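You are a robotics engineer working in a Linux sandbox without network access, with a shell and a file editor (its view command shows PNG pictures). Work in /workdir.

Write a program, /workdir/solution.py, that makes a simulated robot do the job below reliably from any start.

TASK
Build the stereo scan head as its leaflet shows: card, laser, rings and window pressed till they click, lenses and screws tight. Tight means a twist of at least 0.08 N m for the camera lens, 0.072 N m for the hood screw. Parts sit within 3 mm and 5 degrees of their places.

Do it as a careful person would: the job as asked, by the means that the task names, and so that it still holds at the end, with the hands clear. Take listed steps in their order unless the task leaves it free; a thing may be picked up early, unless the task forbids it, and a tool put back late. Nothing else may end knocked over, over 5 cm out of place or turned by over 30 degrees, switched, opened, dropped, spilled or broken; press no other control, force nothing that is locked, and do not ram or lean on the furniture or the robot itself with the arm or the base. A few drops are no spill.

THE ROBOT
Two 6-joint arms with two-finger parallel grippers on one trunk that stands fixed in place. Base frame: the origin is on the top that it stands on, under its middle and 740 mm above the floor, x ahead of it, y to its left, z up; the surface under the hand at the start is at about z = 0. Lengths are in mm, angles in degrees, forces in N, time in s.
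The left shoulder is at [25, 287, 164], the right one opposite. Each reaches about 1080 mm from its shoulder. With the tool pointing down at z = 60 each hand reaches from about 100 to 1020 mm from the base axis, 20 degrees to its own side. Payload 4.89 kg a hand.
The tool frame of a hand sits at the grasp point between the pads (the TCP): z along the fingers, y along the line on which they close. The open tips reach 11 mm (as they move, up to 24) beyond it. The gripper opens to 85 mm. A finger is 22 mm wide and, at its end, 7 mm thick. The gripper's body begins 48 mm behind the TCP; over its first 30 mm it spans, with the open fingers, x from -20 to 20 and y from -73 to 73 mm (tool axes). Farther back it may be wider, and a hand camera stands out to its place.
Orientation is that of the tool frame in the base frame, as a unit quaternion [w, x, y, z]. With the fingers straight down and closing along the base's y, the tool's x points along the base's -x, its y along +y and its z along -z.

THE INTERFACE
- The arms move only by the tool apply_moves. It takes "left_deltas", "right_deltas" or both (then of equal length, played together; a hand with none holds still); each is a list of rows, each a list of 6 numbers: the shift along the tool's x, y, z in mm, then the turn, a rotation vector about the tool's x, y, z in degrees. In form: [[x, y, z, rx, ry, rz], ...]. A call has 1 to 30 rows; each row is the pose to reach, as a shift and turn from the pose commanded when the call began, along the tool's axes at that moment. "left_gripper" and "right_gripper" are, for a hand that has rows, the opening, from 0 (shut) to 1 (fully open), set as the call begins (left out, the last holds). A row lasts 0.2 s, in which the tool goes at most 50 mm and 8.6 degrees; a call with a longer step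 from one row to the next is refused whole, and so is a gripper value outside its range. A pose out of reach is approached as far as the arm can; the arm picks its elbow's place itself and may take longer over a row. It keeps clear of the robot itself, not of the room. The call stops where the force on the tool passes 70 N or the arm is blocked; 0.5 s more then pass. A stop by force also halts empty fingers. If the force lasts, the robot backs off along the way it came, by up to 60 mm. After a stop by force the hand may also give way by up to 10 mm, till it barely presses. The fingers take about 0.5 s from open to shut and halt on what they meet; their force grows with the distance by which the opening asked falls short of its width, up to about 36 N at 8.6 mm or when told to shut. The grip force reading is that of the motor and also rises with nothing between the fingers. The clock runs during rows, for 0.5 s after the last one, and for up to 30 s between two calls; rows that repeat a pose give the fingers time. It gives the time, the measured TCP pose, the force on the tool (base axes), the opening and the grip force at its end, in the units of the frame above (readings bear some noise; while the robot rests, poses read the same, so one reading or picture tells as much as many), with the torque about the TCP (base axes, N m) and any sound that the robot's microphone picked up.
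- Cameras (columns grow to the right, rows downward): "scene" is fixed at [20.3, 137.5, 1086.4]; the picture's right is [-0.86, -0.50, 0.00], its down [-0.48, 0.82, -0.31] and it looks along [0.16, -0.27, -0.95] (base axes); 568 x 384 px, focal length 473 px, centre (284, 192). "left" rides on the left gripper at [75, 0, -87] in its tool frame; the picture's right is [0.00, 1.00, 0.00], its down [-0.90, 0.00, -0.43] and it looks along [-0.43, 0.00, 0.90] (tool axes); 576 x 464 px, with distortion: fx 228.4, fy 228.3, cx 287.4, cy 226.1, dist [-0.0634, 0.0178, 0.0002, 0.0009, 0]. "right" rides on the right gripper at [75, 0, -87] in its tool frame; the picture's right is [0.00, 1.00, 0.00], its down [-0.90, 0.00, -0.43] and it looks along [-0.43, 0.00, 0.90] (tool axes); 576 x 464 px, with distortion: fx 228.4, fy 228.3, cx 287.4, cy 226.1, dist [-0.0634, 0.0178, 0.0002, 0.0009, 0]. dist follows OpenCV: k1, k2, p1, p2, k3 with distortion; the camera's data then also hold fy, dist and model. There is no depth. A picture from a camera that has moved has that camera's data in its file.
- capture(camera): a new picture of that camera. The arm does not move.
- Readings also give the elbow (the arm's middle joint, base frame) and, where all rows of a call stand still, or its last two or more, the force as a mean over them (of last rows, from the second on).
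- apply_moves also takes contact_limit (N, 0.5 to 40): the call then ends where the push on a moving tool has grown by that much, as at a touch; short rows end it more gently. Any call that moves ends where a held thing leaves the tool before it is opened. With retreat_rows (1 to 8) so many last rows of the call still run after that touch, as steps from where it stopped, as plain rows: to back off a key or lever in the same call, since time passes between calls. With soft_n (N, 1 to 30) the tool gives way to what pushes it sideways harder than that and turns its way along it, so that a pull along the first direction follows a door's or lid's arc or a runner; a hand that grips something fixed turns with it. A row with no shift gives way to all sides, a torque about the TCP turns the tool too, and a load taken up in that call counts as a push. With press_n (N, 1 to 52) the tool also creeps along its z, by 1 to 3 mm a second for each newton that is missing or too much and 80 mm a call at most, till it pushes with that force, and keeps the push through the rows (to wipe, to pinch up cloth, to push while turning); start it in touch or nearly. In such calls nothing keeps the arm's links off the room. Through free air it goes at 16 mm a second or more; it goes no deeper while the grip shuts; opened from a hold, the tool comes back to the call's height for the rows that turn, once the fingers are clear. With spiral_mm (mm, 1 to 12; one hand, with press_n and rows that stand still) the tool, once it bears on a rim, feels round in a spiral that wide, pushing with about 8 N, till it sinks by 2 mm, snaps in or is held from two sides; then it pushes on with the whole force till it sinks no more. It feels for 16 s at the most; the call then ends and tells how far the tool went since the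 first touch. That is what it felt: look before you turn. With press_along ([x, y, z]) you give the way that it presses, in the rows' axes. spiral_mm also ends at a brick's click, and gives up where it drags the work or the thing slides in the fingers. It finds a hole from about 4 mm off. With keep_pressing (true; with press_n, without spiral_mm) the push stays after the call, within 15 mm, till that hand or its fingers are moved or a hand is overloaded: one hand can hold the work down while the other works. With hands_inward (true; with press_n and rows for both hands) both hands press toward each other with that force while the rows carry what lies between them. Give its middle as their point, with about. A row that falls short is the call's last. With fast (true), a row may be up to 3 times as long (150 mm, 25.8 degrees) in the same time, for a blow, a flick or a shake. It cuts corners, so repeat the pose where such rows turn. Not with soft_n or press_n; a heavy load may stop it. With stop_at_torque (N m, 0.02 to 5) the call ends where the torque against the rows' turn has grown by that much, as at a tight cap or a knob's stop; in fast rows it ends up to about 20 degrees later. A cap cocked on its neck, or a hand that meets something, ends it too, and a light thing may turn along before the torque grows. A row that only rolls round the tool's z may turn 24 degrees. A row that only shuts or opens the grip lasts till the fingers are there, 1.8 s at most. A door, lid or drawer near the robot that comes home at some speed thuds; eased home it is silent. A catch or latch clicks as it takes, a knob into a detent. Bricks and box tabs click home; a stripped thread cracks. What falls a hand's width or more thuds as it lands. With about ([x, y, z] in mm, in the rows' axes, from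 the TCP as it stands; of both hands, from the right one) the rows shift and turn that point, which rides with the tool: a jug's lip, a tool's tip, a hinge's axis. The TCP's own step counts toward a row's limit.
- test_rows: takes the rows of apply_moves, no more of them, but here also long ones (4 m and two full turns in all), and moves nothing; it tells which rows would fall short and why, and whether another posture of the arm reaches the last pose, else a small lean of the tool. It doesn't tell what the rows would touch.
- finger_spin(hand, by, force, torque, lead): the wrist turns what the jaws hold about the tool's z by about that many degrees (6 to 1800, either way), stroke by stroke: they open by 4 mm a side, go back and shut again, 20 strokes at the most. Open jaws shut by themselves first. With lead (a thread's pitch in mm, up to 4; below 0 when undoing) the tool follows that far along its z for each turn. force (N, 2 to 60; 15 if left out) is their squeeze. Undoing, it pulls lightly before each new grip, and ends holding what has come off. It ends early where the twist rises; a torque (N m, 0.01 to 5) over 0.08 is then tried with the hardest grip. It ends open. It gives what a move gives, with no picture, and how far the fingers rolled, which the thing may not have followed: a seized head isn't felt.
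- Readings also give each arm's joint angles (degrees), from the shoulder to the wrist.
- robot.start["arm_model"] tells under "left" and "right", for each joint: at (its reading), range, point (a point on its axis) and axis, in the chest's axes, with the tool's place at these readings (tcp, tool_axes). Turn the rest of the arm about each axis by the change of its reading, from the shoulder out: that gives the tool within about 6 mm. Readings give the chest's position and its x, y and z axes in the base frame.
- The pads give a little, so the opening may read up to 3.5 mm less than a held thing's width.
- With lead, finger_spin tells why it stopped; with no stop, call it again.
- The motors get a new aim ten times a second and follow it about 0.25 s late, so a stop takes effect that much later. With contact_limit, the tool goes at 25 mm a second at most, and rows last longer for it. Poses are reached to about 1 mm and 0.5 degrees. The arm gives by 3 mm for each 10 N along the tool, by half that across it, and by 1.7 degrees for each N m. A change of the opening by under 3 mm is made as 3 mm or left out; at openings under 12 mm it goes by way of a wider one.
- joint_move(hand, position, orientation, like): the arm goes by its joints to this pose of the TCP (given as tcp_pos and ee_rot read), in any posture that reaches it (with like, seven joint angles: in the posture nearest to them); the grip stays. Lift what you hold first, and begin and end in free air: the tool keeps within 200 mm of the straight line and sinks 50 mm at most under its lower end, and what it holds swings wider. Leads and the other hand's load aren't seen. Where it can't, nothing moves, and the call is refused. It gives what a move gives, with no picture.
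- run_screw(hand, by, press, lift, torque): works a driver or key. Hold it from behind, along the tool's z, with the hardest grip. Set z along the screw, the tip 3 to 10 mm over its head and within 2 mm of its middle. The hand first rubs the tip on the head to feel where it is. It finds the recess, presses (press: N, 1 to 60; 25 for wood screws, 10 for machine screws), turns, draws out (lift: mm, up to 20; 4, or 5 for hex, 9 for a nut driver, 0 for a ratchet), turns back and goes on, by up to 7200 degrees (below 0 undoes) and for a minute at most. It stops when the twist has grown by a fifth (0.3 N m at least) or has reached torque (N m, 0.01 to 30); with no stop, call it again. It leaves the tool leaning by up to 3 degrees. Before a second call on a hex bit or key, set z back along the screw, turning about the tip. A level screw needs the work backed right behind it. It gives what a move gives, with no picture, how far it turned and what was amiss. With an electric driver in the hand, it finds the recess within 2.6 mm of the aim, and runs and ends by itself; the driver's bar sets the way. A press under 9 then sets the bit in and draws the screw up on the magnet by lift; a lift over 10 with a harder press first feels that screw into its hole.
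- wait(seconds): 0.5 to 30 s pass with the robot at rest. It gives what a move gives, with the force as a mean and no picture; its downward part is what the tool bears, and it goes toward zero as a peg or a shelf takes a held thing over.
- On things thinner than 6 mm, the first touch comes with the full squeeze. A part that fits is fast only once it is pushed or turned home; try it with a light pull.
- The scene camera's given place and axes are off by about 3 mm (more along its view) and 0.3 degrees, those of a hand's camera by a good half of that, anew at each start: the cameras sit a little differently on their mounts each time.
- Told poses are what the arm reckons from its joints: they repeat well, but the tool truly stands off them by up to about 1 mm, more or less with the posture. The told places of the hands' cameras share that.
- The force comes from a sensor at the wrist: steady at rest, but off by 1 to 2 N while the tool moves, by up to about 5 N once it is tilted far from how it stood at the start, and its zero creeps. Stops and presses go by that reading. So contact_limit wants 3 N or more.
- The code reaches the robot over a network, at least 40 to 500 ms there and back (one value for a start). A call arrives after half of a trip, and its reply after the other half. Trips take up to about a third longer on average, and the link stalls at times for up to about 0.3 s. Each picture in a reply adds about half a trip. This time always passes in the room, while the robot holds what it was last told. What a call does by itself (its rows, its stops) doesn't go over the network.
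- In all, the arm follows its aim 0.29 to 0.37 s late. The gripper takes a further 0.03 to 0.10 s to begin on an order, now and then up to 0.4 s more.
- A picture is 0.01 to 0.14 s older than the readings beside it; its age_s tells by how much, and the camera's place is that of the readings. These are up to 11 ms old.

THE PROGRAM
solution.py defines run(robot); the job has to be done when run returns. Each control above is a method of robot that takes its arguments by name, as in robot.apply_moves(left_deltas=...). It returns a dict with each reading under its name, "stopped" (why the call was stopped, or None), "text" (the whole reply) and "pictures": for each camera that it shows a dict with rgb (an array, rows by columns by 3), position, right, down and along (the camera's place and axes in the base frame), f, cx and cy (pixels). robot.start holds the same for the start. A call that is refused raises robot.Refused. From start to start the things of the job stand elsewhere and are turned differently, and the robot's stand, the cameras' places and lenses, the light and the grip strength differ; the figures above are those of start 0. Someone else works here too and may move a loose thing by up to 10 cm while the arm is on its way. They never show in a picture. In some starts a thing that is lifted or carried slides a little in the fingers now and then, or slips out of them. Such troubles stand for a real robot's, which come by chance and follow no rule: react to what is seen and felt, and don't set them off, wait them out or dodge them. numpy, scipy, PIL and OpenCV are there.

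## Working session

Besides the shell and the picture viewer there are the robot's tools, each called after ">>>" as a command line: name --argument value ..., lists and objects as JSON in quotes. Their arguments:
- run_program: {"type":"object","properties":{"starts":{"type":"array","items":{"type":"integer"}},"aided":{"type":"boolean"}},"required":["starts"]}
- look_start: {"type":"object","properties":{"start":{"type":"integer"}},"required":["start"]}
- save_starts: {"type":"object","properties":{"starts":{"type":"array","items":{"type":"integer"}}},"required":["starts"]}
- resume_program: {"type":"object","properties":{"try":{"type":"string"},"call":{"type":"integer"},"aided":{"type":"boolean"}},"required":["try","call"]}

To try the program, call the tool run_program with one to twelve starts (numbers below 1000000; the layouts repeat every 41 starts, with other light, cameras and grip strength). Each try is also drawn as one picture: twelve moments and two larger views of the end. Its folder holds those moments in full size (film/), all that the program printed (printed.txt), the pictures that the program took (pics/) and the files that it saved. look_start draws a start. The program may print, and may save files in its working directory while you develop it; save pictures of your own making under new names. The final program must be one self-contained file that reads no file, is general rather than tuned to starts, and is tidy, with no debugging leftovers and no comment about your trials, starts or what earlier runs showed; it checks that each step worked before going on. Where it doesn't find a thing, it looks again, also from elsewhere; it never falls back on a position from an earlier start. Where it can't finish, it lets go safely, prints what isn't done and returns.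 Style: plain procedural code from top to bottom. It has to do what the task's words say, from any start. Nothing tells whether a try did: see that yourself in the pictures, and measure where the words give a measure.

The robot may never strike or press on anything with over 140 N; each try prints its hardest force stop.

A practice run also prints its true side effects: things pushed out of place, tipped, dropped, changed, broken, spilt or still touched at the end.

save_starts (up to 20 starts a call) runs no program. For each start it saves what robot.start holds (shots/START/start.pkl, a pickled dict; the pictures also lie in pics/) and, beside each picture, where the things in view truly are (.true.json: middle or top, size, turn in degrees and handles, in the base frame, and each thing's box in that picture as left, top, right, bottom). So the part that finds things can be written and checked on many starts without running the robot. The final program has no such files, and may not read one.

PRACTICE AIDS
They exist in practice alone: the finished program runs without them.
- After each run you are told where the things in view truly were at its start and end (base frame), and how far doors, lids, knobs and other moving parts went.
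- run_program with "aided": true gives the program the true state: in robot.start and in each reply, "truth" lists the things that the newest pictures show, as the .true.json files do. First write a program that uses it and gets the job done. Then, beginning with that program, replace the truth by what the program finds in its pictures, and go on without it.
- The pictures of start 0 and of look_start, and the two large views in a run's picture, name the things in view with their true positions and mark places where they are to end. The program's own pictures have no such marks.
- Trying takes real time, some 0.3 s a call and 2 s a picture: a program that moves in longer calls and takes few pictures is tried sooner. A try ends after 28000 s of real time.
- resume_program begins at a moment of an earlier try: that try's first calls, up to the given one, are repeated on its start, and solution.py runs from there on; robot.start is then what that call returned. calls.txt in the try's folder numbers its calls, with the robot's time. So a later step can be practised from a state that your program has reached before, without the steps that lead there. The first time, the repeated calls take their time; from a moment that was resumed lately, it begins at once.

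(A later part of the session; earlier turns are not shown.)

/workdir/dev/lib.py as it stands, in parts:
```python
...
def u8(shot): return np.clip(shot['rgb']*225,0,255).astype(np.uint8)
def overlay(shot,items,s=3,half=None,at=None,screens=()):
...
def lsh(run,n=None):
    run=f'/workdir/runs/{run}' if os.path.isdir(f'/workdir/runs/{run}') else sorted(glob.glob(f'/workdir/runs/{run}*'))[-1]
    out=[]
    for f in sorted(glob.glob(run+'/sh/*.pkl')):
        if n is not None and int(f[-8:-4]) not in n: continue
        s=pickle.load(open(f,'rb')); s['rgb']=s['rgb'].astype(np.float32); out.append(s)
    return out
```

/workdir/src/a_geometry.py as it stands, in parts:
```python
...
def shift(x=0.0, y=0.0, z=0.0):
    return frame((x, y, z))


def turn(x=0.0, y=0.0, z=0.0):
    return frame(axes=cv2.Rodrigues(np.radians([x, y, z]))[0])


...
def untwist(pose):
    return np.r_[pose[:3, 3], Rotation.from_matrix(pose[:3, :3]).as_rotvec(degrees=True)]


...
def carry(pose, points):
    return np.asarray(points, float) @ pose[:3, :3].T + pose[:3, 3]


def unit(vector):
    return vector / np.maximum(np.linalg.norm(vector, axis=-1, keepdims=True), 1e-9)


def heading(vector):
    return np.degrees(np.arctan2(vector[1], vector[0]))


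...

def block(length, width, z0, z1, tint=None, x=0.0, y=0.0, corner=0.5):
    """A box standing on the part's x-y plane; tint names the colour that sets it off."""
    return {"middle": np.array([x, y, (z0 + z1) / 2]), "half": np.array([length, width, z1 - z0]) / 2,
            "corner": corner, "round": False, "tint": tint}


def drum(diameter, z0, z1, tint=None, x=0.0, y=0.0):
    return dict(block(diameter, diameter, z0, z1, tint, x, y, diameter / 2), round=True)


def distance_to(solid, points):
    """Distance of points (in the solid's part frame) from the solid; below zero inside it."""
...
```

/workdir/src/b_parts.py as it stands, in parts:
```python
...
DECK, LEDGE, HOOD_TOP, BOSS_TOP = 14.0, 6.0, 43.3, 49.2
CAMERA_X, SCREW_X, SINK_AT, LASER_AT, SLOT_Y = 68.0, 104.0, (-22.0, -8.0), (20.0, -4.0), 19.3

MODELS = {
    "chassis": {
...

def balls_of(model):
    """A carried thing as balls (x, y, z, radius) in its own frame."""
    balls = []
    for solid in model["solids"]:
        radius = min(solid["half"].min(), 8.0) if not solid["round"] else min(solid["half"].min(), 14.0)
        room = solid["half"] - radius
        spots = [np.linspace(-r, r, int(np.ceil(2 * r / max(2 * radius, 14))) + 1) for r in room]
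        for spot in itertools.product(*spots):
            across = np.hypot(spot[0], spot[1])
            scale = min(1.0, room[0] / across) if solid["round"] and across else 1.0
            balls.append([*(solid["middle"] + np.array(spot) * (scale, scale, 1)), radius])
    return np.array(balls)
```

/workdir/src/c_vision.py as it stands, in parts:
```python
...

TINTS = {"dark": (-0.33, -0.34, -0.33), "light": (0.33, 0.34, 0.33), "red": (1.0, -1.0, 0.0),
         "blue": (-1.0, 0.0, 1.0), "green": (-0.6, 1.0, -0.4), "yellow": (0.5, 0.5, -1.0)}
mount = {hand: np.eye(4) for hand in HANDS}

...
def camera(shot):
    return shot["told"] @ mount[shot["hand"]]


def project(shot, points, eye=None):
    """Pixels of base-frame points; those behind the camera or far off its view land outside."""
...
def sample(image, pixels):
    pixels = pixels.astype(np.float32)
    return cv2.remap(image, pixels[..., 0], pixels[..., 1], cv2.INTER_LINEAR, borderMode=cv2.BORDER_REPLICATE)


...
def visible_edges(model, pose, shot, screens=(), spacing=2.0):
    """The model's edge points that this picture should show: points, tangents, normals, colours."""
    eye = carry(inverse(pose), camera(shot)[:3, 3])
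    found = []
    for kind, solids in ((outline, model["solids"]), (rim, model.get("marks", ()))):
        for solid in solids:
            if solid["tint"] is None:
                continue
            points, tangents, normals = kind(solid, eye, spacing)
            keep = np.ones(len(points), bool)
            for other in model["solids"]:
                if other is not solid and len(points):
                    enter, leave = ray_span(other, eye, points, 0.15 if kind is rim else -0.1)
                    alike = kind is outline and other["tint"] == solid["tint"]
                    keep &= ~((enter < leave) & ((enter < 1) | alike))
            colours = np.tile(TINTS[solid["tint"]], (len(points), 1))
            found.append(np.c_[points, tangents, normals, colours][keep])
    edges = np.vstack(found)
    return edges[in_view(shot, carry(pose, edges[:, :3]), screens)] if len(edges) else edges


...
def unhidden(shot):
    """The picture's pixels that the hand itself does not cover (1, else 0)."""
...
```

View /workdir/v/a.png

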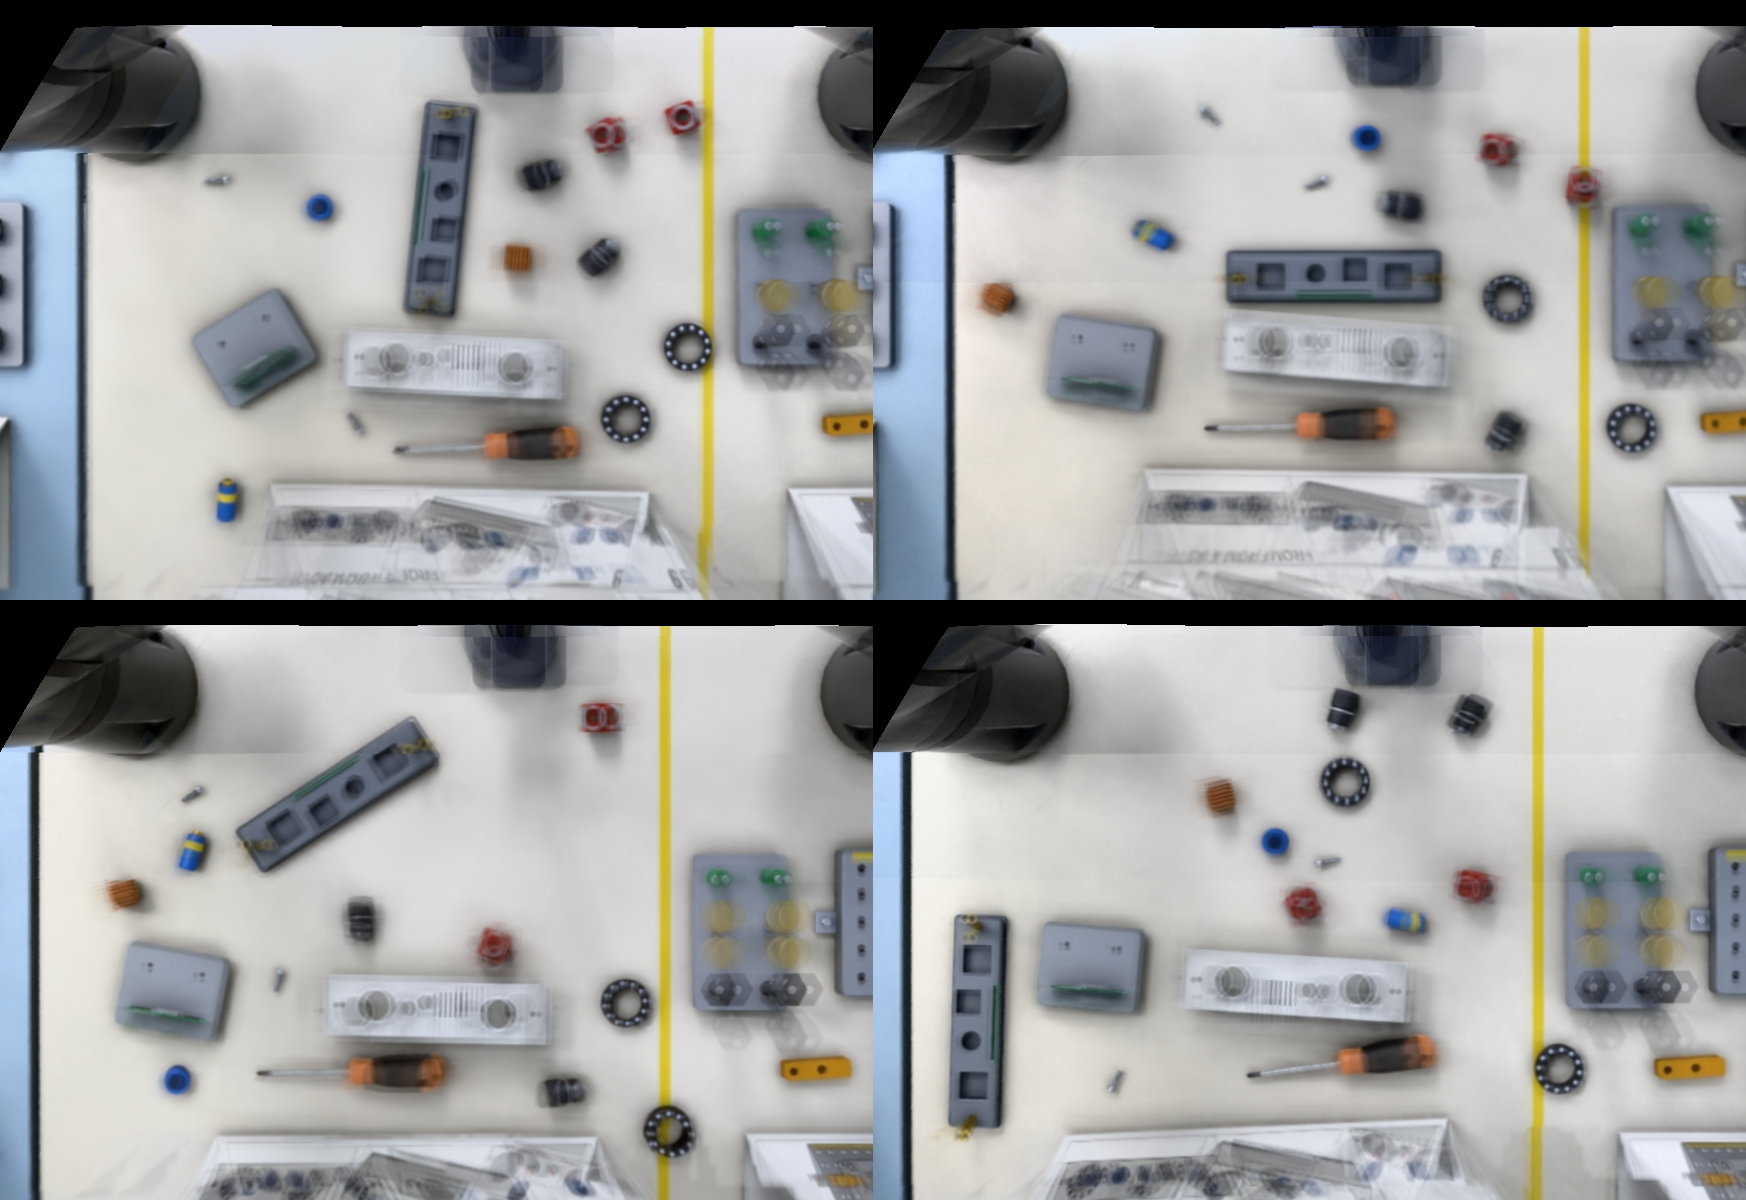

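```bash
cd /workdir && python3 - <<'EOF'
s=open('src/a_geometry.py').read()
s=s.replace('''def block(length, width, z0, z1, tint=None, x=0.0, y=0.0, corner=0.5):
    """A box standing on the part's x-y plane; tint names the colour that sets it off."""
    return {"middle": np.array([x, y, (z0 + z1) / 2]), "half": np.array([length, width, z1 - z0]) / 2,
            "corner": corner, "round": False, "tint": tint}


def drum(diameter, z0, z1, tint=None, x=0.0, y=0.0):
    return dict(block(diameter, diameter, z0, z1, tint, x, y, diameter / 2), round=True)
''','''def block(length, width, z0, z1, colour=None, x=0.0, y=0.0, corner=0.5, edged=True):
    """A box standing on the part's x-y plane; edged tells whether its edges show clearly."""
    return {"middle": np.array([x, y, (z0 + z1) / 2]), "half": np.array([length, width, z1 - z0]) / 2,
            "corner": corner, "round": False, "colour": colour, "edged": edged}


def drum(diameter, z0, z1, colour=None, x=0.0, y=0.0, edged=True):
    return dict(block(diameter, diameter, z0, z1, colour, x, y, diameter / 2, edged), round=True)
''')
open('src/a_geometry.py','w').write(s)

s=open('src/b_parts.py').read()
old=s[s.index('MODELS = {'):s.index('def balls_of')]
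new='''

def lying(height, middle, tilt=90.0, spin=0.0):
    return shift(z=height) @ turn(y=tilt) @ turn(z=spin) @ shift(z=-middle)


def toppled(height):
    return shift(z=height) @ turn(x=180)


# solids: the body; marks: holes and prints on top faces; rests: the ways it may lie on the bench, the
# usual one first; key: a colour blob that gives it away (colour, height, radius), or a pair of such
# blobs (and their distance); count: how many the job has.
MODELS = {
    "chassis": {
        "solids": [block(234, 58, 0, LEDGE, "grey", corner=5), block(224, 50, LEDGE, DECK, "grey", edged=False),
                   *[drum(10.5, DECK, 46, "yellow", side * SCREW_X) for side in (1, -1)]],
        "marks": [*[block(29.8, 29.8, 0, DECK, "shade", side * CAMERA_X) for side in (1, -1)],
                  block(25.8, 25.8, 0, DECK, "shade", *SINK_AT), drum(20.8, 0, DECK, "shade", *LASER_AT),
                  block(80.8, 2.3, 0, DECK, "shade", 0, SLOT_Y),
                  *[drum(5, 0, 46, "shade", side * SCREW_X) for side in (1, -1)]],
        "rests": [shift()], "key": ("yellow", 34, 5, 2 * SCREW_X), "count": 1},
    "hood": {
        "solids": [block(234, 58, 0, HOOD_TOP, "light", corner=2, edged=False),
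                   drum(19.5, HOOD_TOP, BOSS_TOP, None, *LASER_AT, edged=False),
                   *[drum(35, HOOD_TOP, BOSS_TOP, None, side * CAMERA_X, edged=False) for side in (1, -1)]],
        "marks": [*[block(1.9, 24, 0, HOOD_TOP, "shade", -34 + 4.8 * i, -8, 0.1) for i in range(6)],
                  *[drum(5.4, 0, HOOD_TOP, "shade", side * SCREW_X) for side in (1, -1)],
                  *[drum(29.2, 0, BOSS_TOP, "hole", side * CAMERA_X) for side in (1, -1)],
                  drum(14.6, 0, BOSS_TOP, "hole", *LASER_AT)],
        "rests": [shift()], "key": ("hole", 46, 11, 2 * CAMERA_X), "count": 1},
    "holder": {
        "solids": [block(110, 90, 0, 16, "grey", corner=7)],
        "marks": [drum(5, 0, 16, "shade", side * 28, -22) for side in (1, -1)],
        "rests": [shift()], "key": ("grey", 14, 45), "count": 1},
    "card": {
        "solids": [block(79.5, 1.6, 0, 37.4, "green", corner=0.1), block(25.8, 4, 12.5, 34.5, "metal", 0, -2.8)],
        "rests": [shift(z=4), lying(0.8, 18.7, spin=-90), lying(2.8, 18.7, spin=90)],
        "key": ("green", 26, 10), "count": 1},
    "sink": {
        "solids": [block(25, 25, 0, 34.2, "copper", corner=0.2)],
        "marks": [block(1.9, 25, 0, 34.2, "shade", 3.83 * (i - 2.5), corner=0.1) for i in range(6)],
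        "rests": [shift(), lying(12.5, 17), lying(12.5, 17, spin=90), toppled(34.2)],
        "key": ("copper", 14, 12), "count": 1},
    "laser": {
        "solids": [drum(19.8, 0, 22, "blue"), drum(20.2, 22, 30, "yellow"), drum(19.8, 30, 38, "blue"),
                   drum(12.2, 38, 41.8, "yellow")],
        "rests": [lying(10, 19), shift(), toppled(41.8)], "key": ("blue", 10, 13), "count": 1},
    "module": {
        "solids": [block(28.6, 28.6, 0, 30.5, "red", corner=2), drum(25.3, 30.5, 35.5, "metal")],
        "rests": [shift(), lying(14.3, 15), toppled(35.5)], "key": ("red", 14, 14), "count": 2},
    "screw": {
        "solids": [drum(5, 0, 22, "steel"), drum(9, 22, 26, "steel")],
        "rests": [lying(3.6, 15, 83), toppled(26)], "key": ("steel", 3.5, 6), "count": 2},
    "lens": {
        "solids": [drum(16, 0, 5.5, "metal", edged=False), drum(23.5, 5.5, 23.8, "dark"), drum(27.2, 23.8, 41, "dark")],
        "rests": [lying(13.2, 23, 87), shift(), toppled(41)], "key": ("dark", 13, 13), "count": 2},
    "ring": {
        "solids": [drum(52, 0, 11.8, "dark")],
        "marks": [drum(35.5, 0, 11.8, "open")],
        "rests": [shift(), toppled(11.8)], "key": ("dark", 8, 26), "count": 2},
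    "window": {
        "solids": [drum(26, 0, 15.4, "blue")],
        "marks": [drum(18, 0, 15.4, "shade")],
        "rests": [shift(), lying(13, 7.7), toppled(15.4)], "key": ("blue", 9, 12), "count": 1},
    "driver": {
        "solids": [drum(5.5, 0, 95, edged=False), drum(25, 95, 120, "copper"), drum(31, 120, 189, "dark"),
                   drum(31, 189, 204, "copper")],
        "rests": [lying(14.5, 151, 86)], "key": ("copper", 14, 10, 88), "count": 1},
}


'''
s=s.replace('\n'+old,new)
open('src/b_parts.py','w').write(s)

s=open('src/c_vision.py').read()
old=s[s.index('TINTS = {'):s.index('mount = {')]
new='''DARKER, REDDER = (-0.33, -0.34, -0.33), (1.0, -1.0, 0.0)
TINTS = {"dark": DARKER, "grey": DARKER, "steel": DARKER, "shade": DARKER, "hole": DARKER,
         "metal": np.negative(DARKER), "open": np.negative(DARKER), "red": REDDER, "copper": REDDER,
         "blue": (-1.0, 0.0, 1.0), "green": (-0.6, 1.0, -0.4), "yellow": (0.5, 0.5, -1.0)}
'''
s=s.replace(old,new)
s=s.replace('if solid["tint"] is None:','if not solid["edged"]:').replace('other["tint"] == solid["tint"]','other["colour"] == solid["colour"]').replace('solid["tint"]','solid["colour"]')
open('src/c_vision.py','w').write(s)
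EOF
cat > src/e_finding.py <<'EOF'


# ---------------------------------------------------------------- finding things by shape and colour

COLOURS = ("red", "copper", "yellow", "blue", "green", "dark", "hole", "grey", "steel", "metal", "light")


def ramp(value, low, high):
    return np.clip((value - low) / (high - low), 0, 1)


def colours_of(shot):
    """How well each pixel fits each of COLOURS (0 to 1)."""
    if "colours" not in shot:
        red, green, blue = np.moveaxis(shot["rgb"], -1, 0)
        light, top = (red + green + blue) / 3, np.maximum(np.maximum(red, green), blue) + 0.08
        warm, sallow, cool = (red - green) / top, (green - blue) / top, (blue - red) / top
        hues = [ramp(warm, 0.25, 0.4) * ramp(sallow, 0.18, 0.08), ramp(warm, 0.14, 0.24) * ramp(sallow, 0.06, 0.15),
                ramp(sallow, 0.2, 0.35) * ramp(warm, 0.32, 0.2) * ramp(cool, -0.15, -0.3), ramp(cool, 0.33, 0.48),
                ramp(warm, -0.12, -0.27) * ramp(sallow, 0.02, 0.13)]
        plain = 1 - np.maximum.reduce(hues)
        around = cv2.blur(cv2.morphologyEx(shot["rgb"], cv2.MORPH_CLOSE, np.ones((19, 19))), (9, 9))
        dip = 1 - shot["rgb"] / np.maximum(around, 0.3)
        steel = ramp(dip[..., 0] + 3 * (dip[..., 0] - dip[..., 2]), 0.1, 0.45) * ramp(light, 0.15, 0.3)
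        tones = [ramp(light, 0.45, 0.3) * plain, ramp(light, 0.65, 0.4),
                 ramp(light, 0.1, 0.2) * ramp(light, 0.9, 0.78) * ramp(cool, -0.01, 0.06) * plain,
                 steel * plain, ramp(light, 0.25, 0.45) * plain, ramp(light, 0.55, 0.72) * plain]
        shot["colours"] = np.stack(hues + tones)
    return shot["colours"]


def swatches(model):
    """Points on and round a thing that tell it in a picture: place, normal, colour and group.

    Group 0 is a halo just outside the body, where its key colour must end.
    """
    if "swatches" not in model:
        solids = model["solids"]
        low = np.min([solid["middle"] - solid["half"] for solid in solids], 0) - 6
        high = np.max([solid["middle"] + solid["half"] for solid in solids], 0) + 6
        cloud = np.random.default_rng(0).uniform(low, high, (40000, 3))

        def depth(points):
            return np.min([distance_to(solid, points) for solid in solids], 0)

        cloud = cloud[np.abs(depth(cloud) - 3) < 3]
        normals = unit(np.stack([depth(cloud + 0.01 * axis) - depth(cloud) for axis in np.eye(3)], 1))
        skin = cloud - depth(cloud)[:, None] * normals
        owner = np.argmin([distance_to(solid, cloud) for solid in solids], 0)
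        names = np.array([str(solid["colour"]) for solid in solids], "U8")[owner]
        for index, mark in enumerate(model.get("marks", ())):
            lid = skin - (0, 0, mark["half"][2])
            inside = distance_to(dict(mark, half=mark["half"] + (0, 0, 99)), lid)
            level = (normals[:, 2] > 0.9) & (np.abs(lid[:, 2] - mark["middle"][2]) < 0.5)
            names[level & (inside < 1)] = "None"
            names[level & (inside < -2)], owner[level & (inside < -2)] = mark["colour"], len(solids) + index
        flat = np.abs(normals).max(1) > 0.999
        flat |= np.array([solid["round"] for solid in solids] + [False] * 20)[owner] & (np.abs(normals[:, 2]) < 0.01)
        body = COLOURS.index(solids[0]["colour"]) if model["key"][0] != "steel" and len(model["key"]) > 3 \
            and solids[0]["colour"] else COLOURS.index(model["key"][0])
        rows = [] if COLOURS[body] == "light" else [np.c_[skin + 3.5 * normals, normals, [body] * len(skin), 0 * owner][:130]]
        for index in np.unique(owner):
            mine = np.flatnonzero((owner == index) & flat & np.isin(names, COLOURS))[:70 if index < len(solids) else 14]
            if len(mine):
                rows.append(np.c_[skin[mine] - 0.8 * normals[mine], normals[mine],
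                                  [COLOURS.index(name) for name in names[mine]], [index + 1] * len(mine)])
        model["swatches"] = np.vstack(rows)
    return model["swatches"]


def likeness(model, poses, shots):
    """How well the pictures show the thing in each of these poses (0 to 1)."""
    marks, poses = swatches(model), np.asarray(poses)
    colour, group = marks[:, 6].astype(int), marks[:, 7].astype(int)
    members = (group[:, None] == np.unique(group)).astype(float)
    points = marks[:, :3] @ np.swapaxes(poses[:, :3, :3], 1, 2) + poses[:, None, :3, 3]
    normals = marks[:, 3:6] @ np.swapaxes(poses[:, :3, :3], 1, 2)
    found, seen = 0.0, 0.0
    for shot in shots:
        facing = (unit(camera(shot)[:3, 3] - points) * normals).sum(-1)
        pixels = project(shot, points)
        weight = np.where(group > 0, ramp(facing, 0.15, 0.6), ramp(np.abs(facing), 0.45, 0.25) * (points[..., 2] > -2))
        weight *= sample(unhidden(shot), pixels)
        fits = np.empty(weight.shape)
        for index in np.unique(colour):
            fits[:, colour == index] = sample(colours_of(shot)[index], pixels[:, colour == index])
        found += (weight * np.where(group > 0, fits, 1 - fits)) @ members
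        seen += weight @ members
    say = np.minimum(seen / (4 * len(shots)), 1) * np.where(np.unique(group) > 0, 1, 2)
    mean = (say * np.log(0.03 + found / (seen + 1e-6))).sum(1) / (say.sum(1) + 1e-6)
    return np.exp(mean) * ramp(say.sum(1), 0.5, 1.5)


def best_shots(shots, point, count=4):
    """The pictures that show this point nearest and most from above."""
    merit = [float(sample(unhidden(shot), project(shot, np.array([[point]])))[0, 0])
             / np.linalg.norm((camera(shot)[:3, 3] - point) * (1.5, 1.5, 1)) for shot in shots]
    return [shots[i] for i in np.argsort(merit)[::-1][:count] if merit[i] > 0.62 * max(merit) > 0]


def blobs(shots, colour, height, radius, zone):
    """Middles of the blobs of that colour and size in the zone (x0, x1, y0, y1), the clearest first."""
    step = 1.0 if radius < 8 else 2.0
    grid = np.mgrid[zone[0]:zone[1]:step, zone[2]:zone[3]:step, height:height + 0.5][..., 0].transpose(1, 2, 0)
    found, seen = 0.0, 1e-4
    for shot in shots:
        pixels = project(shot, grid)
        weight = sample(unhidden(shot), pixels) * unit(camera(shot)[:3, 3] - grid)[..., 2] ** 6
        found, seen = found + weight * sample(colours_of(shot)[COLOURS.index(colour)], pixels), seen + weight
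    plan_view = np.float32(found / seen)
    inner, outer = (cv2.GaussianBlur(plan_view, (0, 0), share * radius / step) for share in (0.7, 1.5))
    peaks = (inner - outer == cv2.dilate(inner - outer, np.ones((int(2 * radius / step) + 1,) * 2))) & (inner - outer > 0.04)
    return grid[peaks][np.argsort((outer - inner)[peaks])]


def climb(model, rest, guesses, shots, steps):
    """The best place (x, y, yaw) for a thing at rest, from the best guess on by ever finer steps."""
    def poses(places):
        cosine, sine = np.cos(np.radians(places[:, 2])), np.sin(np.radians(places[:, 2]))
        ground = np.tile(np.eye(4), (len(places), 1, 1))
        ground[:, 0, 0], ground[:, 0, 1], ground[:, 1, 0], ground[:, 1, 1] = cosine, -sine, sine, cosine
        ground[:, :2, 3] = places[:, :2]
        return ground @ rest

    swing = np.degrees(1 / max(np.abs(swatches(model)[:, :3] - (0, 0, 20)).max(), 10))
    places = np.array(guesses, float)
    for step in steps:
        best = places[likeness(model, poses(places), shots).argmax()]
        places = best + step * np.array(list(itertools.product((0, -1, 1, -2, 2), repeat=3))) * (1, 1, swing)
    scores = likeness(model, poses(places), shots)
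    return poses(places)[scores.argmax()], scores.max()


def sightings(kind, shots, zone, rests=None):
    """Poses in which the pictures seem to show a thing of this kind, with their likeness, the best first."""
    model, found = MODELS[kind], []
    colour, height, radius, *span = model["key"]
    spots = blobs(shots, colour, height, radius, zone)[:25]
    if span:
        seeds = [((a + b) / 2, [heading(a - b)]) for a, b in itertools.permutations(spots, 2)
                 if abs(np.linalg.norm(a - b) - span[0]) < 12]
    else:
        seeds = [(spot, range(0, 360, 20)) for spot in spots]
    spread = np.linspace(-1, 1, 3) * max(radius / 3, 4)
    for spot, yaws in seeds:
        views = best_shots(shots, spot, 6 if span else 3)
        if views:
            guesses = list(itertools.product(spot[0] + spread, spot[1] + spread, yaws))
            for rest in rests or model["rests"]:
                pose, score = climb(model, rest, guesses, views, (2.0, 0.7))
                found.append({"kind": kind, "pose": pose, "rest": rest, "score": score})
    return sorted(found, key=lambda sighting: -sighting["score"])
EOF
cat > dev/p2.py <<'EOF'
exec(open('/workdir/dev/lib.py').read())
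NAMES={'scan head chassis':'chassis','copper heat sink':'sink','camera module':'module','scan head hood':'hood','circuit card':'card','laser module':'laser','camera lens':'lens','lamp ring':'ring','laser window':'window','cross screwdriver':'driver','hood screw':'screw','card and screw holder':'holder'}
def truths(S):
    seen={}
    for s in S:
        for t in s['truth'] or []:
            if t['name'] in NAMES: seen[(NAMES[t['name']],round(t['centre'][0]/6),round(t['centre'][1]/6))]=dict(t,kind=NAMES[t['name']])
    return list(seen.values())
def mid(kind,pose):
    sol=MODELS[kind]['solids']; return carry(pose,(0,0,max(s['middle'][2]+s['half'][2] for s in sol)/2))
if __name__=='__main__':
  for r in sys.argv[1].split(','):
    S=lsh('011_start'+r); tr=truths(S); S=[s for s in S if s['tool'][2,2]<-0.9][::2]
    print('==',r)
    for kind in (sys.argv[2].split(',') if len(sys.argv)>2 else MODELS):
        t0=time.time(); F=sightings(kind,S,(-40,640,-560,380),MODELS[kind]['rests'][:1]); out=[]
        for f in F[:MODELS[kind]['count']+2]:
            c=mid(kind,f['pose']); d=min([np.linalg.norm(c[:2]-t['centre'][:2]) for t in tr if t['kind']==kind]+[999])
            out.append(f"{f['score']:.2f}"+(f"*{d:.0f}" if d<12 else f"@{c[0]:.0f},{c[1]:.0f}"))
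        print(f"{kind:8s}{time.time()-t0:4.1f}s n={len(F)}",*out)
EOF
python3 dev/p2.py 1,16
```

```text
== 1
chassis  2.4s n=34 0.79*2 0.79*2 0.73@203,274
hood     0.3s n=16 0.93*2 0.83@269,292 0.76@269,324
holder   0.6s n=18 0.91@236,281 0.91@624,-485 0.90@325,297
card     0.4s n=7 0.69@223,275 0.69@212,328 0.68@167,-88
sink     0.3s n=4 0.98*5 0.93@426,363 0.86@446,61
laser    0.9s n=12 0.72@-12,66 0.51*10 0.38@4,3
module   0.2s n=2 0.92*4 0.85*4
screw    1.4s n=25 0.92@123,-558 0.89*1 0.88@225,-566 0.85@436,78
lens     1.0s n=25 0.93*3 0.92*8 0.89@120,-69 0.86@1,366
ring     0.7s n=25 0.91*4 0.87*4 0.87@144,33 0.85@443,38
window   0.5s n=14 0.97*1 0.86@527,-314 0.74@4,75
driver   0.2s n=2 0.88*2 0.87@444,77
== 16
chassis  1.9s n=34 0.84*1 0.83*2 0.69@186,286
hood     0.3s n=20 0.97*4 0.84@267,295 0.78@343,260
holder   0.5s n=17 0.98*3 0.92@628,-494 0.90@231,294
card     0.4s n=9 0.78@105,-176 0.75@397,-307 0.73@127,-173
sink     0.2s n=5 0.95*4 0.94@437,-43 0.92@423,367
laser    0.7s n=13 0.92*3 0.75@-9,-4 0.70@-13,66
module   0.2s n=2 0.85*2 0.76*3
screw    1.2s n=25 0.93*2 0.86@408,365 0.85@422,-47 0.84*0
lens     1.0s n=25 0.90@106,-528 0.89@122,-140 0.89@170,-146 0.89*1
ring     0.7s n=25 0.95*2 0.90*2 0.85@437,11 0.83@37,-152
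window   0.4s n=13 1.00*3 0.81@259,-286 0.72@3,74
driver   0.2s n=2 0.90*4 0.88@431,46
```

```bash
cd /workdir && python3 - <<'EOF'
exec(open('/workdir/dev/lib.py').read())
S=lsh('011_start1'); s=S[20]; s2=S[18]
ims=[]
for s in (S[20],):
    c=colours_of(s); ims.append(u8(s)[:270])
    for k,n in enumerate(COLOURS):
        im=np.repeat((c[k]*255).astype(np.uint8)[:270,:,None],3,2).copy(); cv2.putText(im,n,(5,20),0,0.7,(255,0,255),2); ims.append(im)
grid(ims,3)
EOF
```

```text
(no output)
```

View /workdir/v/a.png

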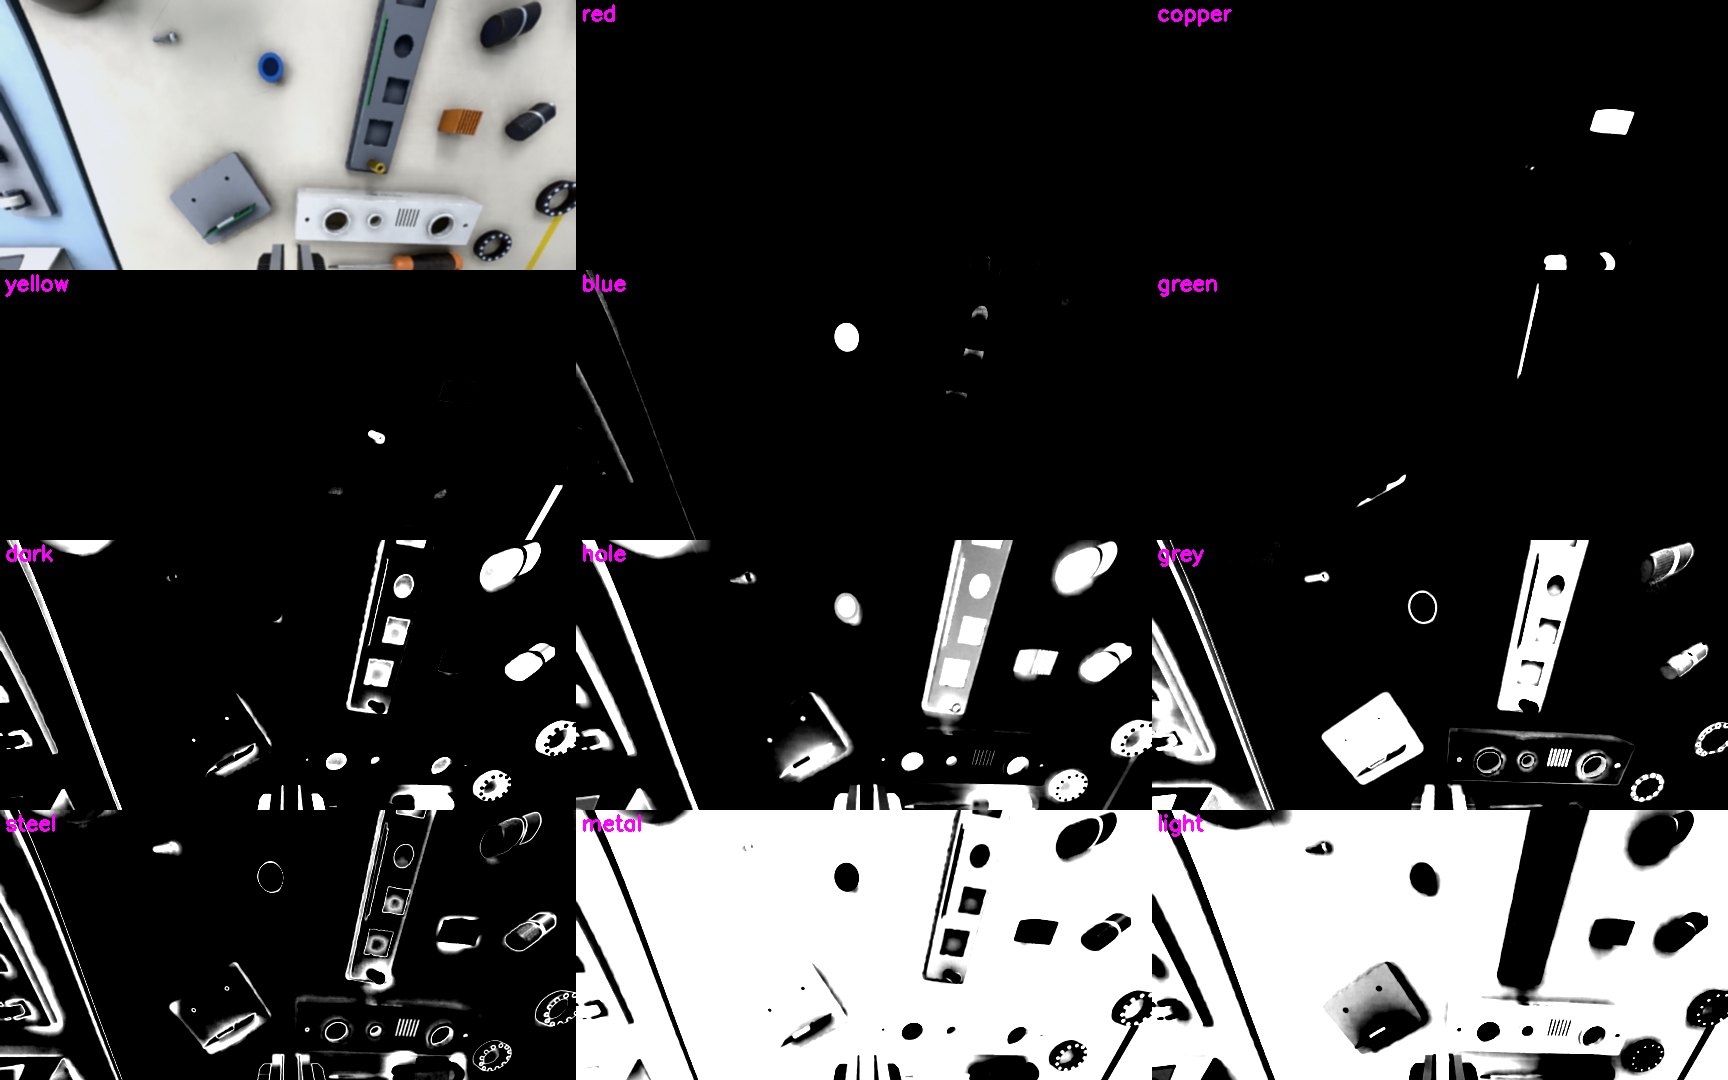

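```bash
cd /workdir && python3 - <<'EOF'
s=open('src/e_finding.py').read()
s=s.replace('''"steel", "metal", "light")''','''"steel", "metal", "light", "open")''')
s=s.replace('''steel * plain, ramp(light, 0.25, 0.45) * plain, ramp(light, 0.55, 0.72) * plain]''','''steel * plain, ramp(light, 0.25, 0.45) * plain, ramp(light, 0.55, 0.72) * plain,
                 ramp(light, 0.25, 0.45) * np.maximum(ramp(cool, 0.08, 0.03), ramp(light, 0.8, 0.9)) * (1 - hues[1])]''')
old=s[s.index('def swatches'):s.index('def best_shots')]
new='''def swatches(model):
    """Points on and round a thing that tell it in a picture: place, normal, colour and group.

    The groups below zero form a halo just outside the body, where the bench should show.
    """
    if "swatches" not in model:
        solids = model["solids"]
        low = np.min([solid["middle"] - solid["half"] for solid in solids], 0) - 6
        high = np.max([solid["middle"] + solid["half"] for solid in solids], 0) + 6
        cloud = np.random.default_rng(0).uniform(low, high, (60000, 3))

        def depth(points):
            return np.min([distance_to(solid, points) for solid in solids], 0)

        cloud = cloud[np.abs(depth(cloud) - 3) < 3]
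        normals = unit(np.stack([depth(cloud + 0.01 * axis) - depth(cloud) for axis in np.eye(3)], 1))
        skin = cloud - depth(cloud)[:, None] * normals
        group = np.argmin([distance_to(solid, cloud) for solid in solids], 0)
        names = np.array([str(solid["colour"]) for solid in solids], "U8")[group]
        names[(np.abs(normals[:, 2]) > 0.01) & (np.abs(normals[:, 2]) < 0.99)] = "None"
        for index, mark in enumerate(model.get("marks", ())):
            inside = distance_to(dict(mark, half=mark["half"] + (0, 0, 99)), skin)
            level = (normals[:, 2] > 0.9) & (np.abs(skin[:, 2] - mark["middle"][2] - mark["half"][2]) < 0.5)
            names[level & (inside < 1)] = "None"
            well = level & (inside < -0.4 * mark["half"][0])
            names[well], group[well] = mark["colour"], len(solids) + index
        rows = []
        for index in np.unique(group):
            mine = np.flatnonzero((group == index) & np.isin(names, COLOURS))[:60 if index < len(solids) else 12]
            rows.append(np.c_[skin[mine] - 0.8 * normals[mine], normals[mine],
                              [COLOURS.index(name) for name in names[mine]], [index] * len(mine)])
        if model["body"]:
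            sides = np.c_[normals, -normals].argmax(1)
            for side in range(6):
                mine = np.flatnonzero(sides == side)[:24]
                rows.append(np.c_[skin[mine] + 3.5 * normals[mine], normals[mine],
                                  [COLOURS.index(model["body"])] * len(mine), [-1 - side] * len(mine)])
        model["swatches"] = np.vstack(rows)
    return model["swatches"]


def likeness(model, poses, shots):
    """How well the pictures show the thing in each of these poses (0 to 1)."""
    marks, poses = swatches(model), np.asarray(poses)
    colour, group = marks[:, 6].astype(int), marks[:, 7].astype(int)
    members, halo = (group[:, None] == np.unique(group)).astype(float), group < 0
    points = marks[:, :3] @ np.swapaxes(poses[:, :3, :3], 1, 2) + poses[:, None, :3, 3]
    normals = marks[:, 3:6] @ np.swapaxes(poses[:, :3, :3], 1, 2)
    found, seen = 0.0, 0.0
    for shot in shots:
        facing = (unit(camera(shot)[:3, 3] - points) * normals).sum(-1)
        pixels = project(shot, points)
        weight = np.where(halo, ramp(np.abs(facing), 0.45, 0.25), ramp(facing, 0.15, 0.6))
        weight *= sample(unhidden(shot), pixels)
        fits = np.empty(weight.shape)
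        for index in np.unique(colour):
            fits[:, colour == index] = sample(colours_of(shot)[index], pixels[:, colour == index])
        if halo.any():
            fits[:, halo] = (1 - fits[:, halo]) * (0.5 + 0.5 * sample(colours_of(shot)[-1], pixels[:, halo]))
        found += (weight * fits) @ members
        seen += weight @ members
    say = np.minimum(seen / (3 * len(shots)), 1)
    badness = (say * (0.1 + 0.9 * found / (seen + 1e-6)) ** -2).sum(1) / (say.sum(1) + 1e-6)
    return ramp(say.sum(1), 0.5, 2) / np.sqrt(badness + 1e-6)


'''
s=s.replace(old,new)
open('src/e_finding.py','w').write(s)
s=open('src/b_parts.py').read()
import re
body={'chassis':'"grey"','hood':'None','holder':'"grey"','card':'"green"','sink':'"copper"','laser':'"blue"','module':'"red"','screw':'"steel"','lens':'"dark"','ring':'"dark"','window':'"blue"','driver':'"dark"'}
for k,v in body.items():
    i=s.index('"count"',s.index(f'    "{k}": {{')); s=s[:i]+f'"body": {v}, '+s[i:]
s=s.replace('''        "marks": [*[block(29.8, 29.8, 0, DECK, "shade", side * CAMERA_X)''','''        "marks": [*[block(29.8, 29.8, 0, DECK, "shade", side * CAMERA_X)''')
open('src/b_parts.py','w').write(s)
s=open('dev/p2.py').read()
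s=s.replace('''            out.append(f"{f['score']:.2f}"''','''            T,sh,n=fit(MODELS[kind],f['pose'],best_shots(S,c,3),(3,3,0,0,0,5),pivot=shift(*c),reaches=(3,2,2))
            out.append(f"{f['score']:.2f}/{sh:.2f}"''')
open('dev/p2.py','w').write(s)
EOF
python3 dev/p2.py 1,16,13
```

```text
== 1
chassis  2.5s n=34 0.76/0.68*2 0.73/0.50*1 0.68/0.05@200,279
hood     0.5s n=16 0.96/0.72*2 0.87/0.04@269,288 0.80/0.06@268,326
holder   0.6s n=18 0.83/0.09@233,292 0.83/0.12@251,-79 0.77/0.11@627,-310
card     0.4s n=7 0.62/0.03@210,268 0.62/0.01@381,-295 0.59/0.06@212,331
sink     0.3s n=4 0.97/0.25*5 0.83/0.07@428,360 0.76/0.08@446,-13Traceback (most recent call last):
  File "/workdir/dev/p2.py", line 19, in <module>
    T,sh,n=fit(MODELS[kind],f['pose'],best_shots(S,c,3),(3,3,0,0,0,5),pivot=shift(*c),reaches=(3,2,2))
           ~~~^^^^^^^^^^^^^^^^^^^^^^^^^^^^^^^^^^^^^^^^^^^^^^^^^^^^^^^^^^^^^^^^^^^^^^^^^^^^^^^^^^^^^^^^
  File "/workdir/src/c_vision.py", line 110, in fit
    local, hand = inverse(pivot) @ pose, shots[0]["hand"]
                                         ~~~~~^^^
IndexError: list index out of range
```

```bash
cd /workdir && python3 - <<'EOF'
s=open('src/e_finding.py').read()
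s=s.replace('''    return [shots[i] for i in np.argsort(merit)[::-1][:count] if merit[i] > 0.62 * max(merit) > 0]''','''    hand = shots[int(np.argmax(merit))]["hand"]
    ranked = [i for i in np.argsort(merit)[::-1] if merit[i] > 0.62 * max(merit) > 0]
    return [shots[i] for i in ranked if shots[i]["hand"] == hand][:count]''')
open('src/e_finding.py','w').write(s)
EOF
python3 - <<'EOF'
__name__='x'
exec(open('/workdir/dev/p2.py').read())
S=lsh('011_start1'); tr=truths(S); S=[s for s in S if s['tool'][2,2]<-0.9][::2]
t=[t for t in tr if t['kind']=='holder'][0]; print(t)
print(blobs(S,'grey',14,45,(-40,640,-560,380)))
P=shift(*t['centre'][:2])@turn(z=t['yaw']); V=best_shots(S,P[:3,3]); print(likeness(MODELS['holder'],[P],V), fit(MODELS['holder'],P,V,(3,3,0,0,0,5))[1:])
sw=swatches(MODELS['holder']); print(np.unique(sw[:,7],return_counts=True))
grid([overlay(v,[(MODELS['holder'],P)],3) for v in V],4)
EOF
```

```text
{'name': 'card and screw holder', 'centre': [343.0, -282.0, 8.0], 'size': [110.0, 90.0, 16.0], 'yaw': -59.0, 'tilt': 0, 'foot_top_z': [0.0, 16.0], 'kind': 'holder'}
[[ 338. -282.   14.]
 [ 246.  292.   14.]
 [ 314.  294.   14.]
 [ 260. -560.   14.]
 [ 238.  -82.   14.]
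 [ 638.  326.   14.]
 [ 146.  -72.   14.]
 [ 498. -518.   14.]
 [ 638. -502.   14.]
 [  52.  378.   14.]
 [  30.  -14.   14.]
 [ 638. -310.   14.]
 [ 554. -210.   14.]
 [ 542.  -44.   14.]
 [   8. -450.   14.]
 [ 522.   86.   14.]
 [ 242.   98.   14.]
 [ 416.  128.   14.]]
[0.85] (0.21357374336898516, 848)
(array([-6., -5., -4., -3., -2., -1.,  0.]), array([24, 24, 24, 24, 24, 24, 60]))
```

View /workdir/v/a.png

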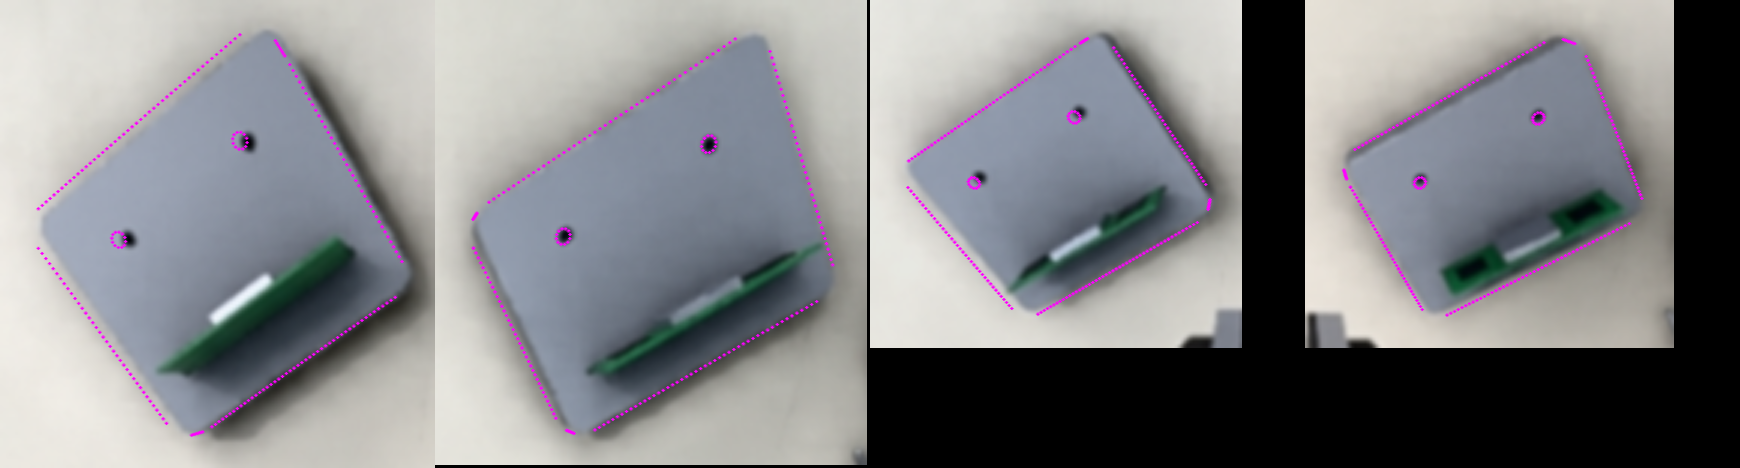

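```bash
cd /workdir && python3 - <<'EOF'
__name__='x'
exec(open('/workdir/dev/p2.py').read())
TINTS['grey']=(-1.3,-0.34,0.65)
for r in ('1','13'):
  S=lsh('011_start'+r); tr=truths(S); S=[s for s in S if s['tool'][2,2]<-0.9]
  t=[t for t in tr if t['kind']=='holder'][0]; print(t['centre'],t['yaw'])
  P=shift(*t['centre'][:2])@turn(z=t['yaw']); V=[]
  for s in S:
    T,sh,n=fit(MODELS['holder'],P,[s],(3,3,0,0,0,5))
    if n>100 and s['hand']=='right': print(s['n'],s['told'][:3,3],T[:2,3],round(heading(T[:3,0]),1),round(sh,2),n); V.append(s)
  T,sh,n=fit(MODELS['holder'],P,V,(3,3,0,0,0,5),calibrate=True,reaches=(6,4,3,2,2)); print(sh,untwist(mount['right'])); mount['right']=np.eye(4)
EOF
```

```text
[343.0, -282.0, 8.0] -59.0
37 [ 379.  -380.7  300.5] [ 342.97 -281.63] -59.1 0.59 212
39 [ 379.5 -335.4  299.7] [ 343.53 -280.93] -59.3 0.5 212
41 [ 379.5 -190.5  299.7] [ 343.15 -278.21] -59.1 0.53 212
43 [ 379.7 -145.6  299.6] [ 343.38 -277.44] -59.1 0.55 212
45 [ 239.  -190.8  299.4] [ 340.3  -278.99] -58.9 0.76 212
47 [ 239.  -145.1  300. ] [ 340.5  -277.81] -59.1 0.72 212
51 [  99.1 -145.5  299.9] [ 338.66 -278.43] -59.5 1.0 137
53 [ 239.9 -380.8  299.9] [ 341.36 -282.38] -59.1 0.8 212
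55 [ 239.2 -335.3  299.9] [ 341.11 -281.16] -59.3 0.82 211
0.665294628032134 [ 0.09  2.   -3.83 -0.02 -0.32 -0.17]
[363.0, -301.0, 8.0] -91.0
37 [ 379.2 -380.3  299.6] [ 364.61 -303.88] -91.2 0.46 212
39 [ 379.5 -335.8  299.7] [ 364.08 -304.71] -92.9 0.25 196
41 [ 379.  -190.4  299.5] [ 364.86 -304.84] -91.0 0.37 212
43 [ 378.8 -145.5  299.5] [ 361.8  -304.64] -91.4 0.58 212
45 [ 239.5 -190.2  299.3] [ 362.27 -305.58] -90.8 0.78 212
47 [ 239.  -145.5  299.4] [ 362.14 -305.76] -91.3 0.92 212
51 [  99.  -145.2  298.7] [ 363.93 -306.36] -91.1 0.95 117
53 [ 238.9 -380.6  299.8] [ 361.77 -304.41] -90.7 0.75 208
55 [ 239.2 -335.8  299.8] [ 361.94 -304.07] -90.6 0.8 193
0.6604227521442428 [ 1.34  0.09  2.53  0.3  -0.16  0.07]
```

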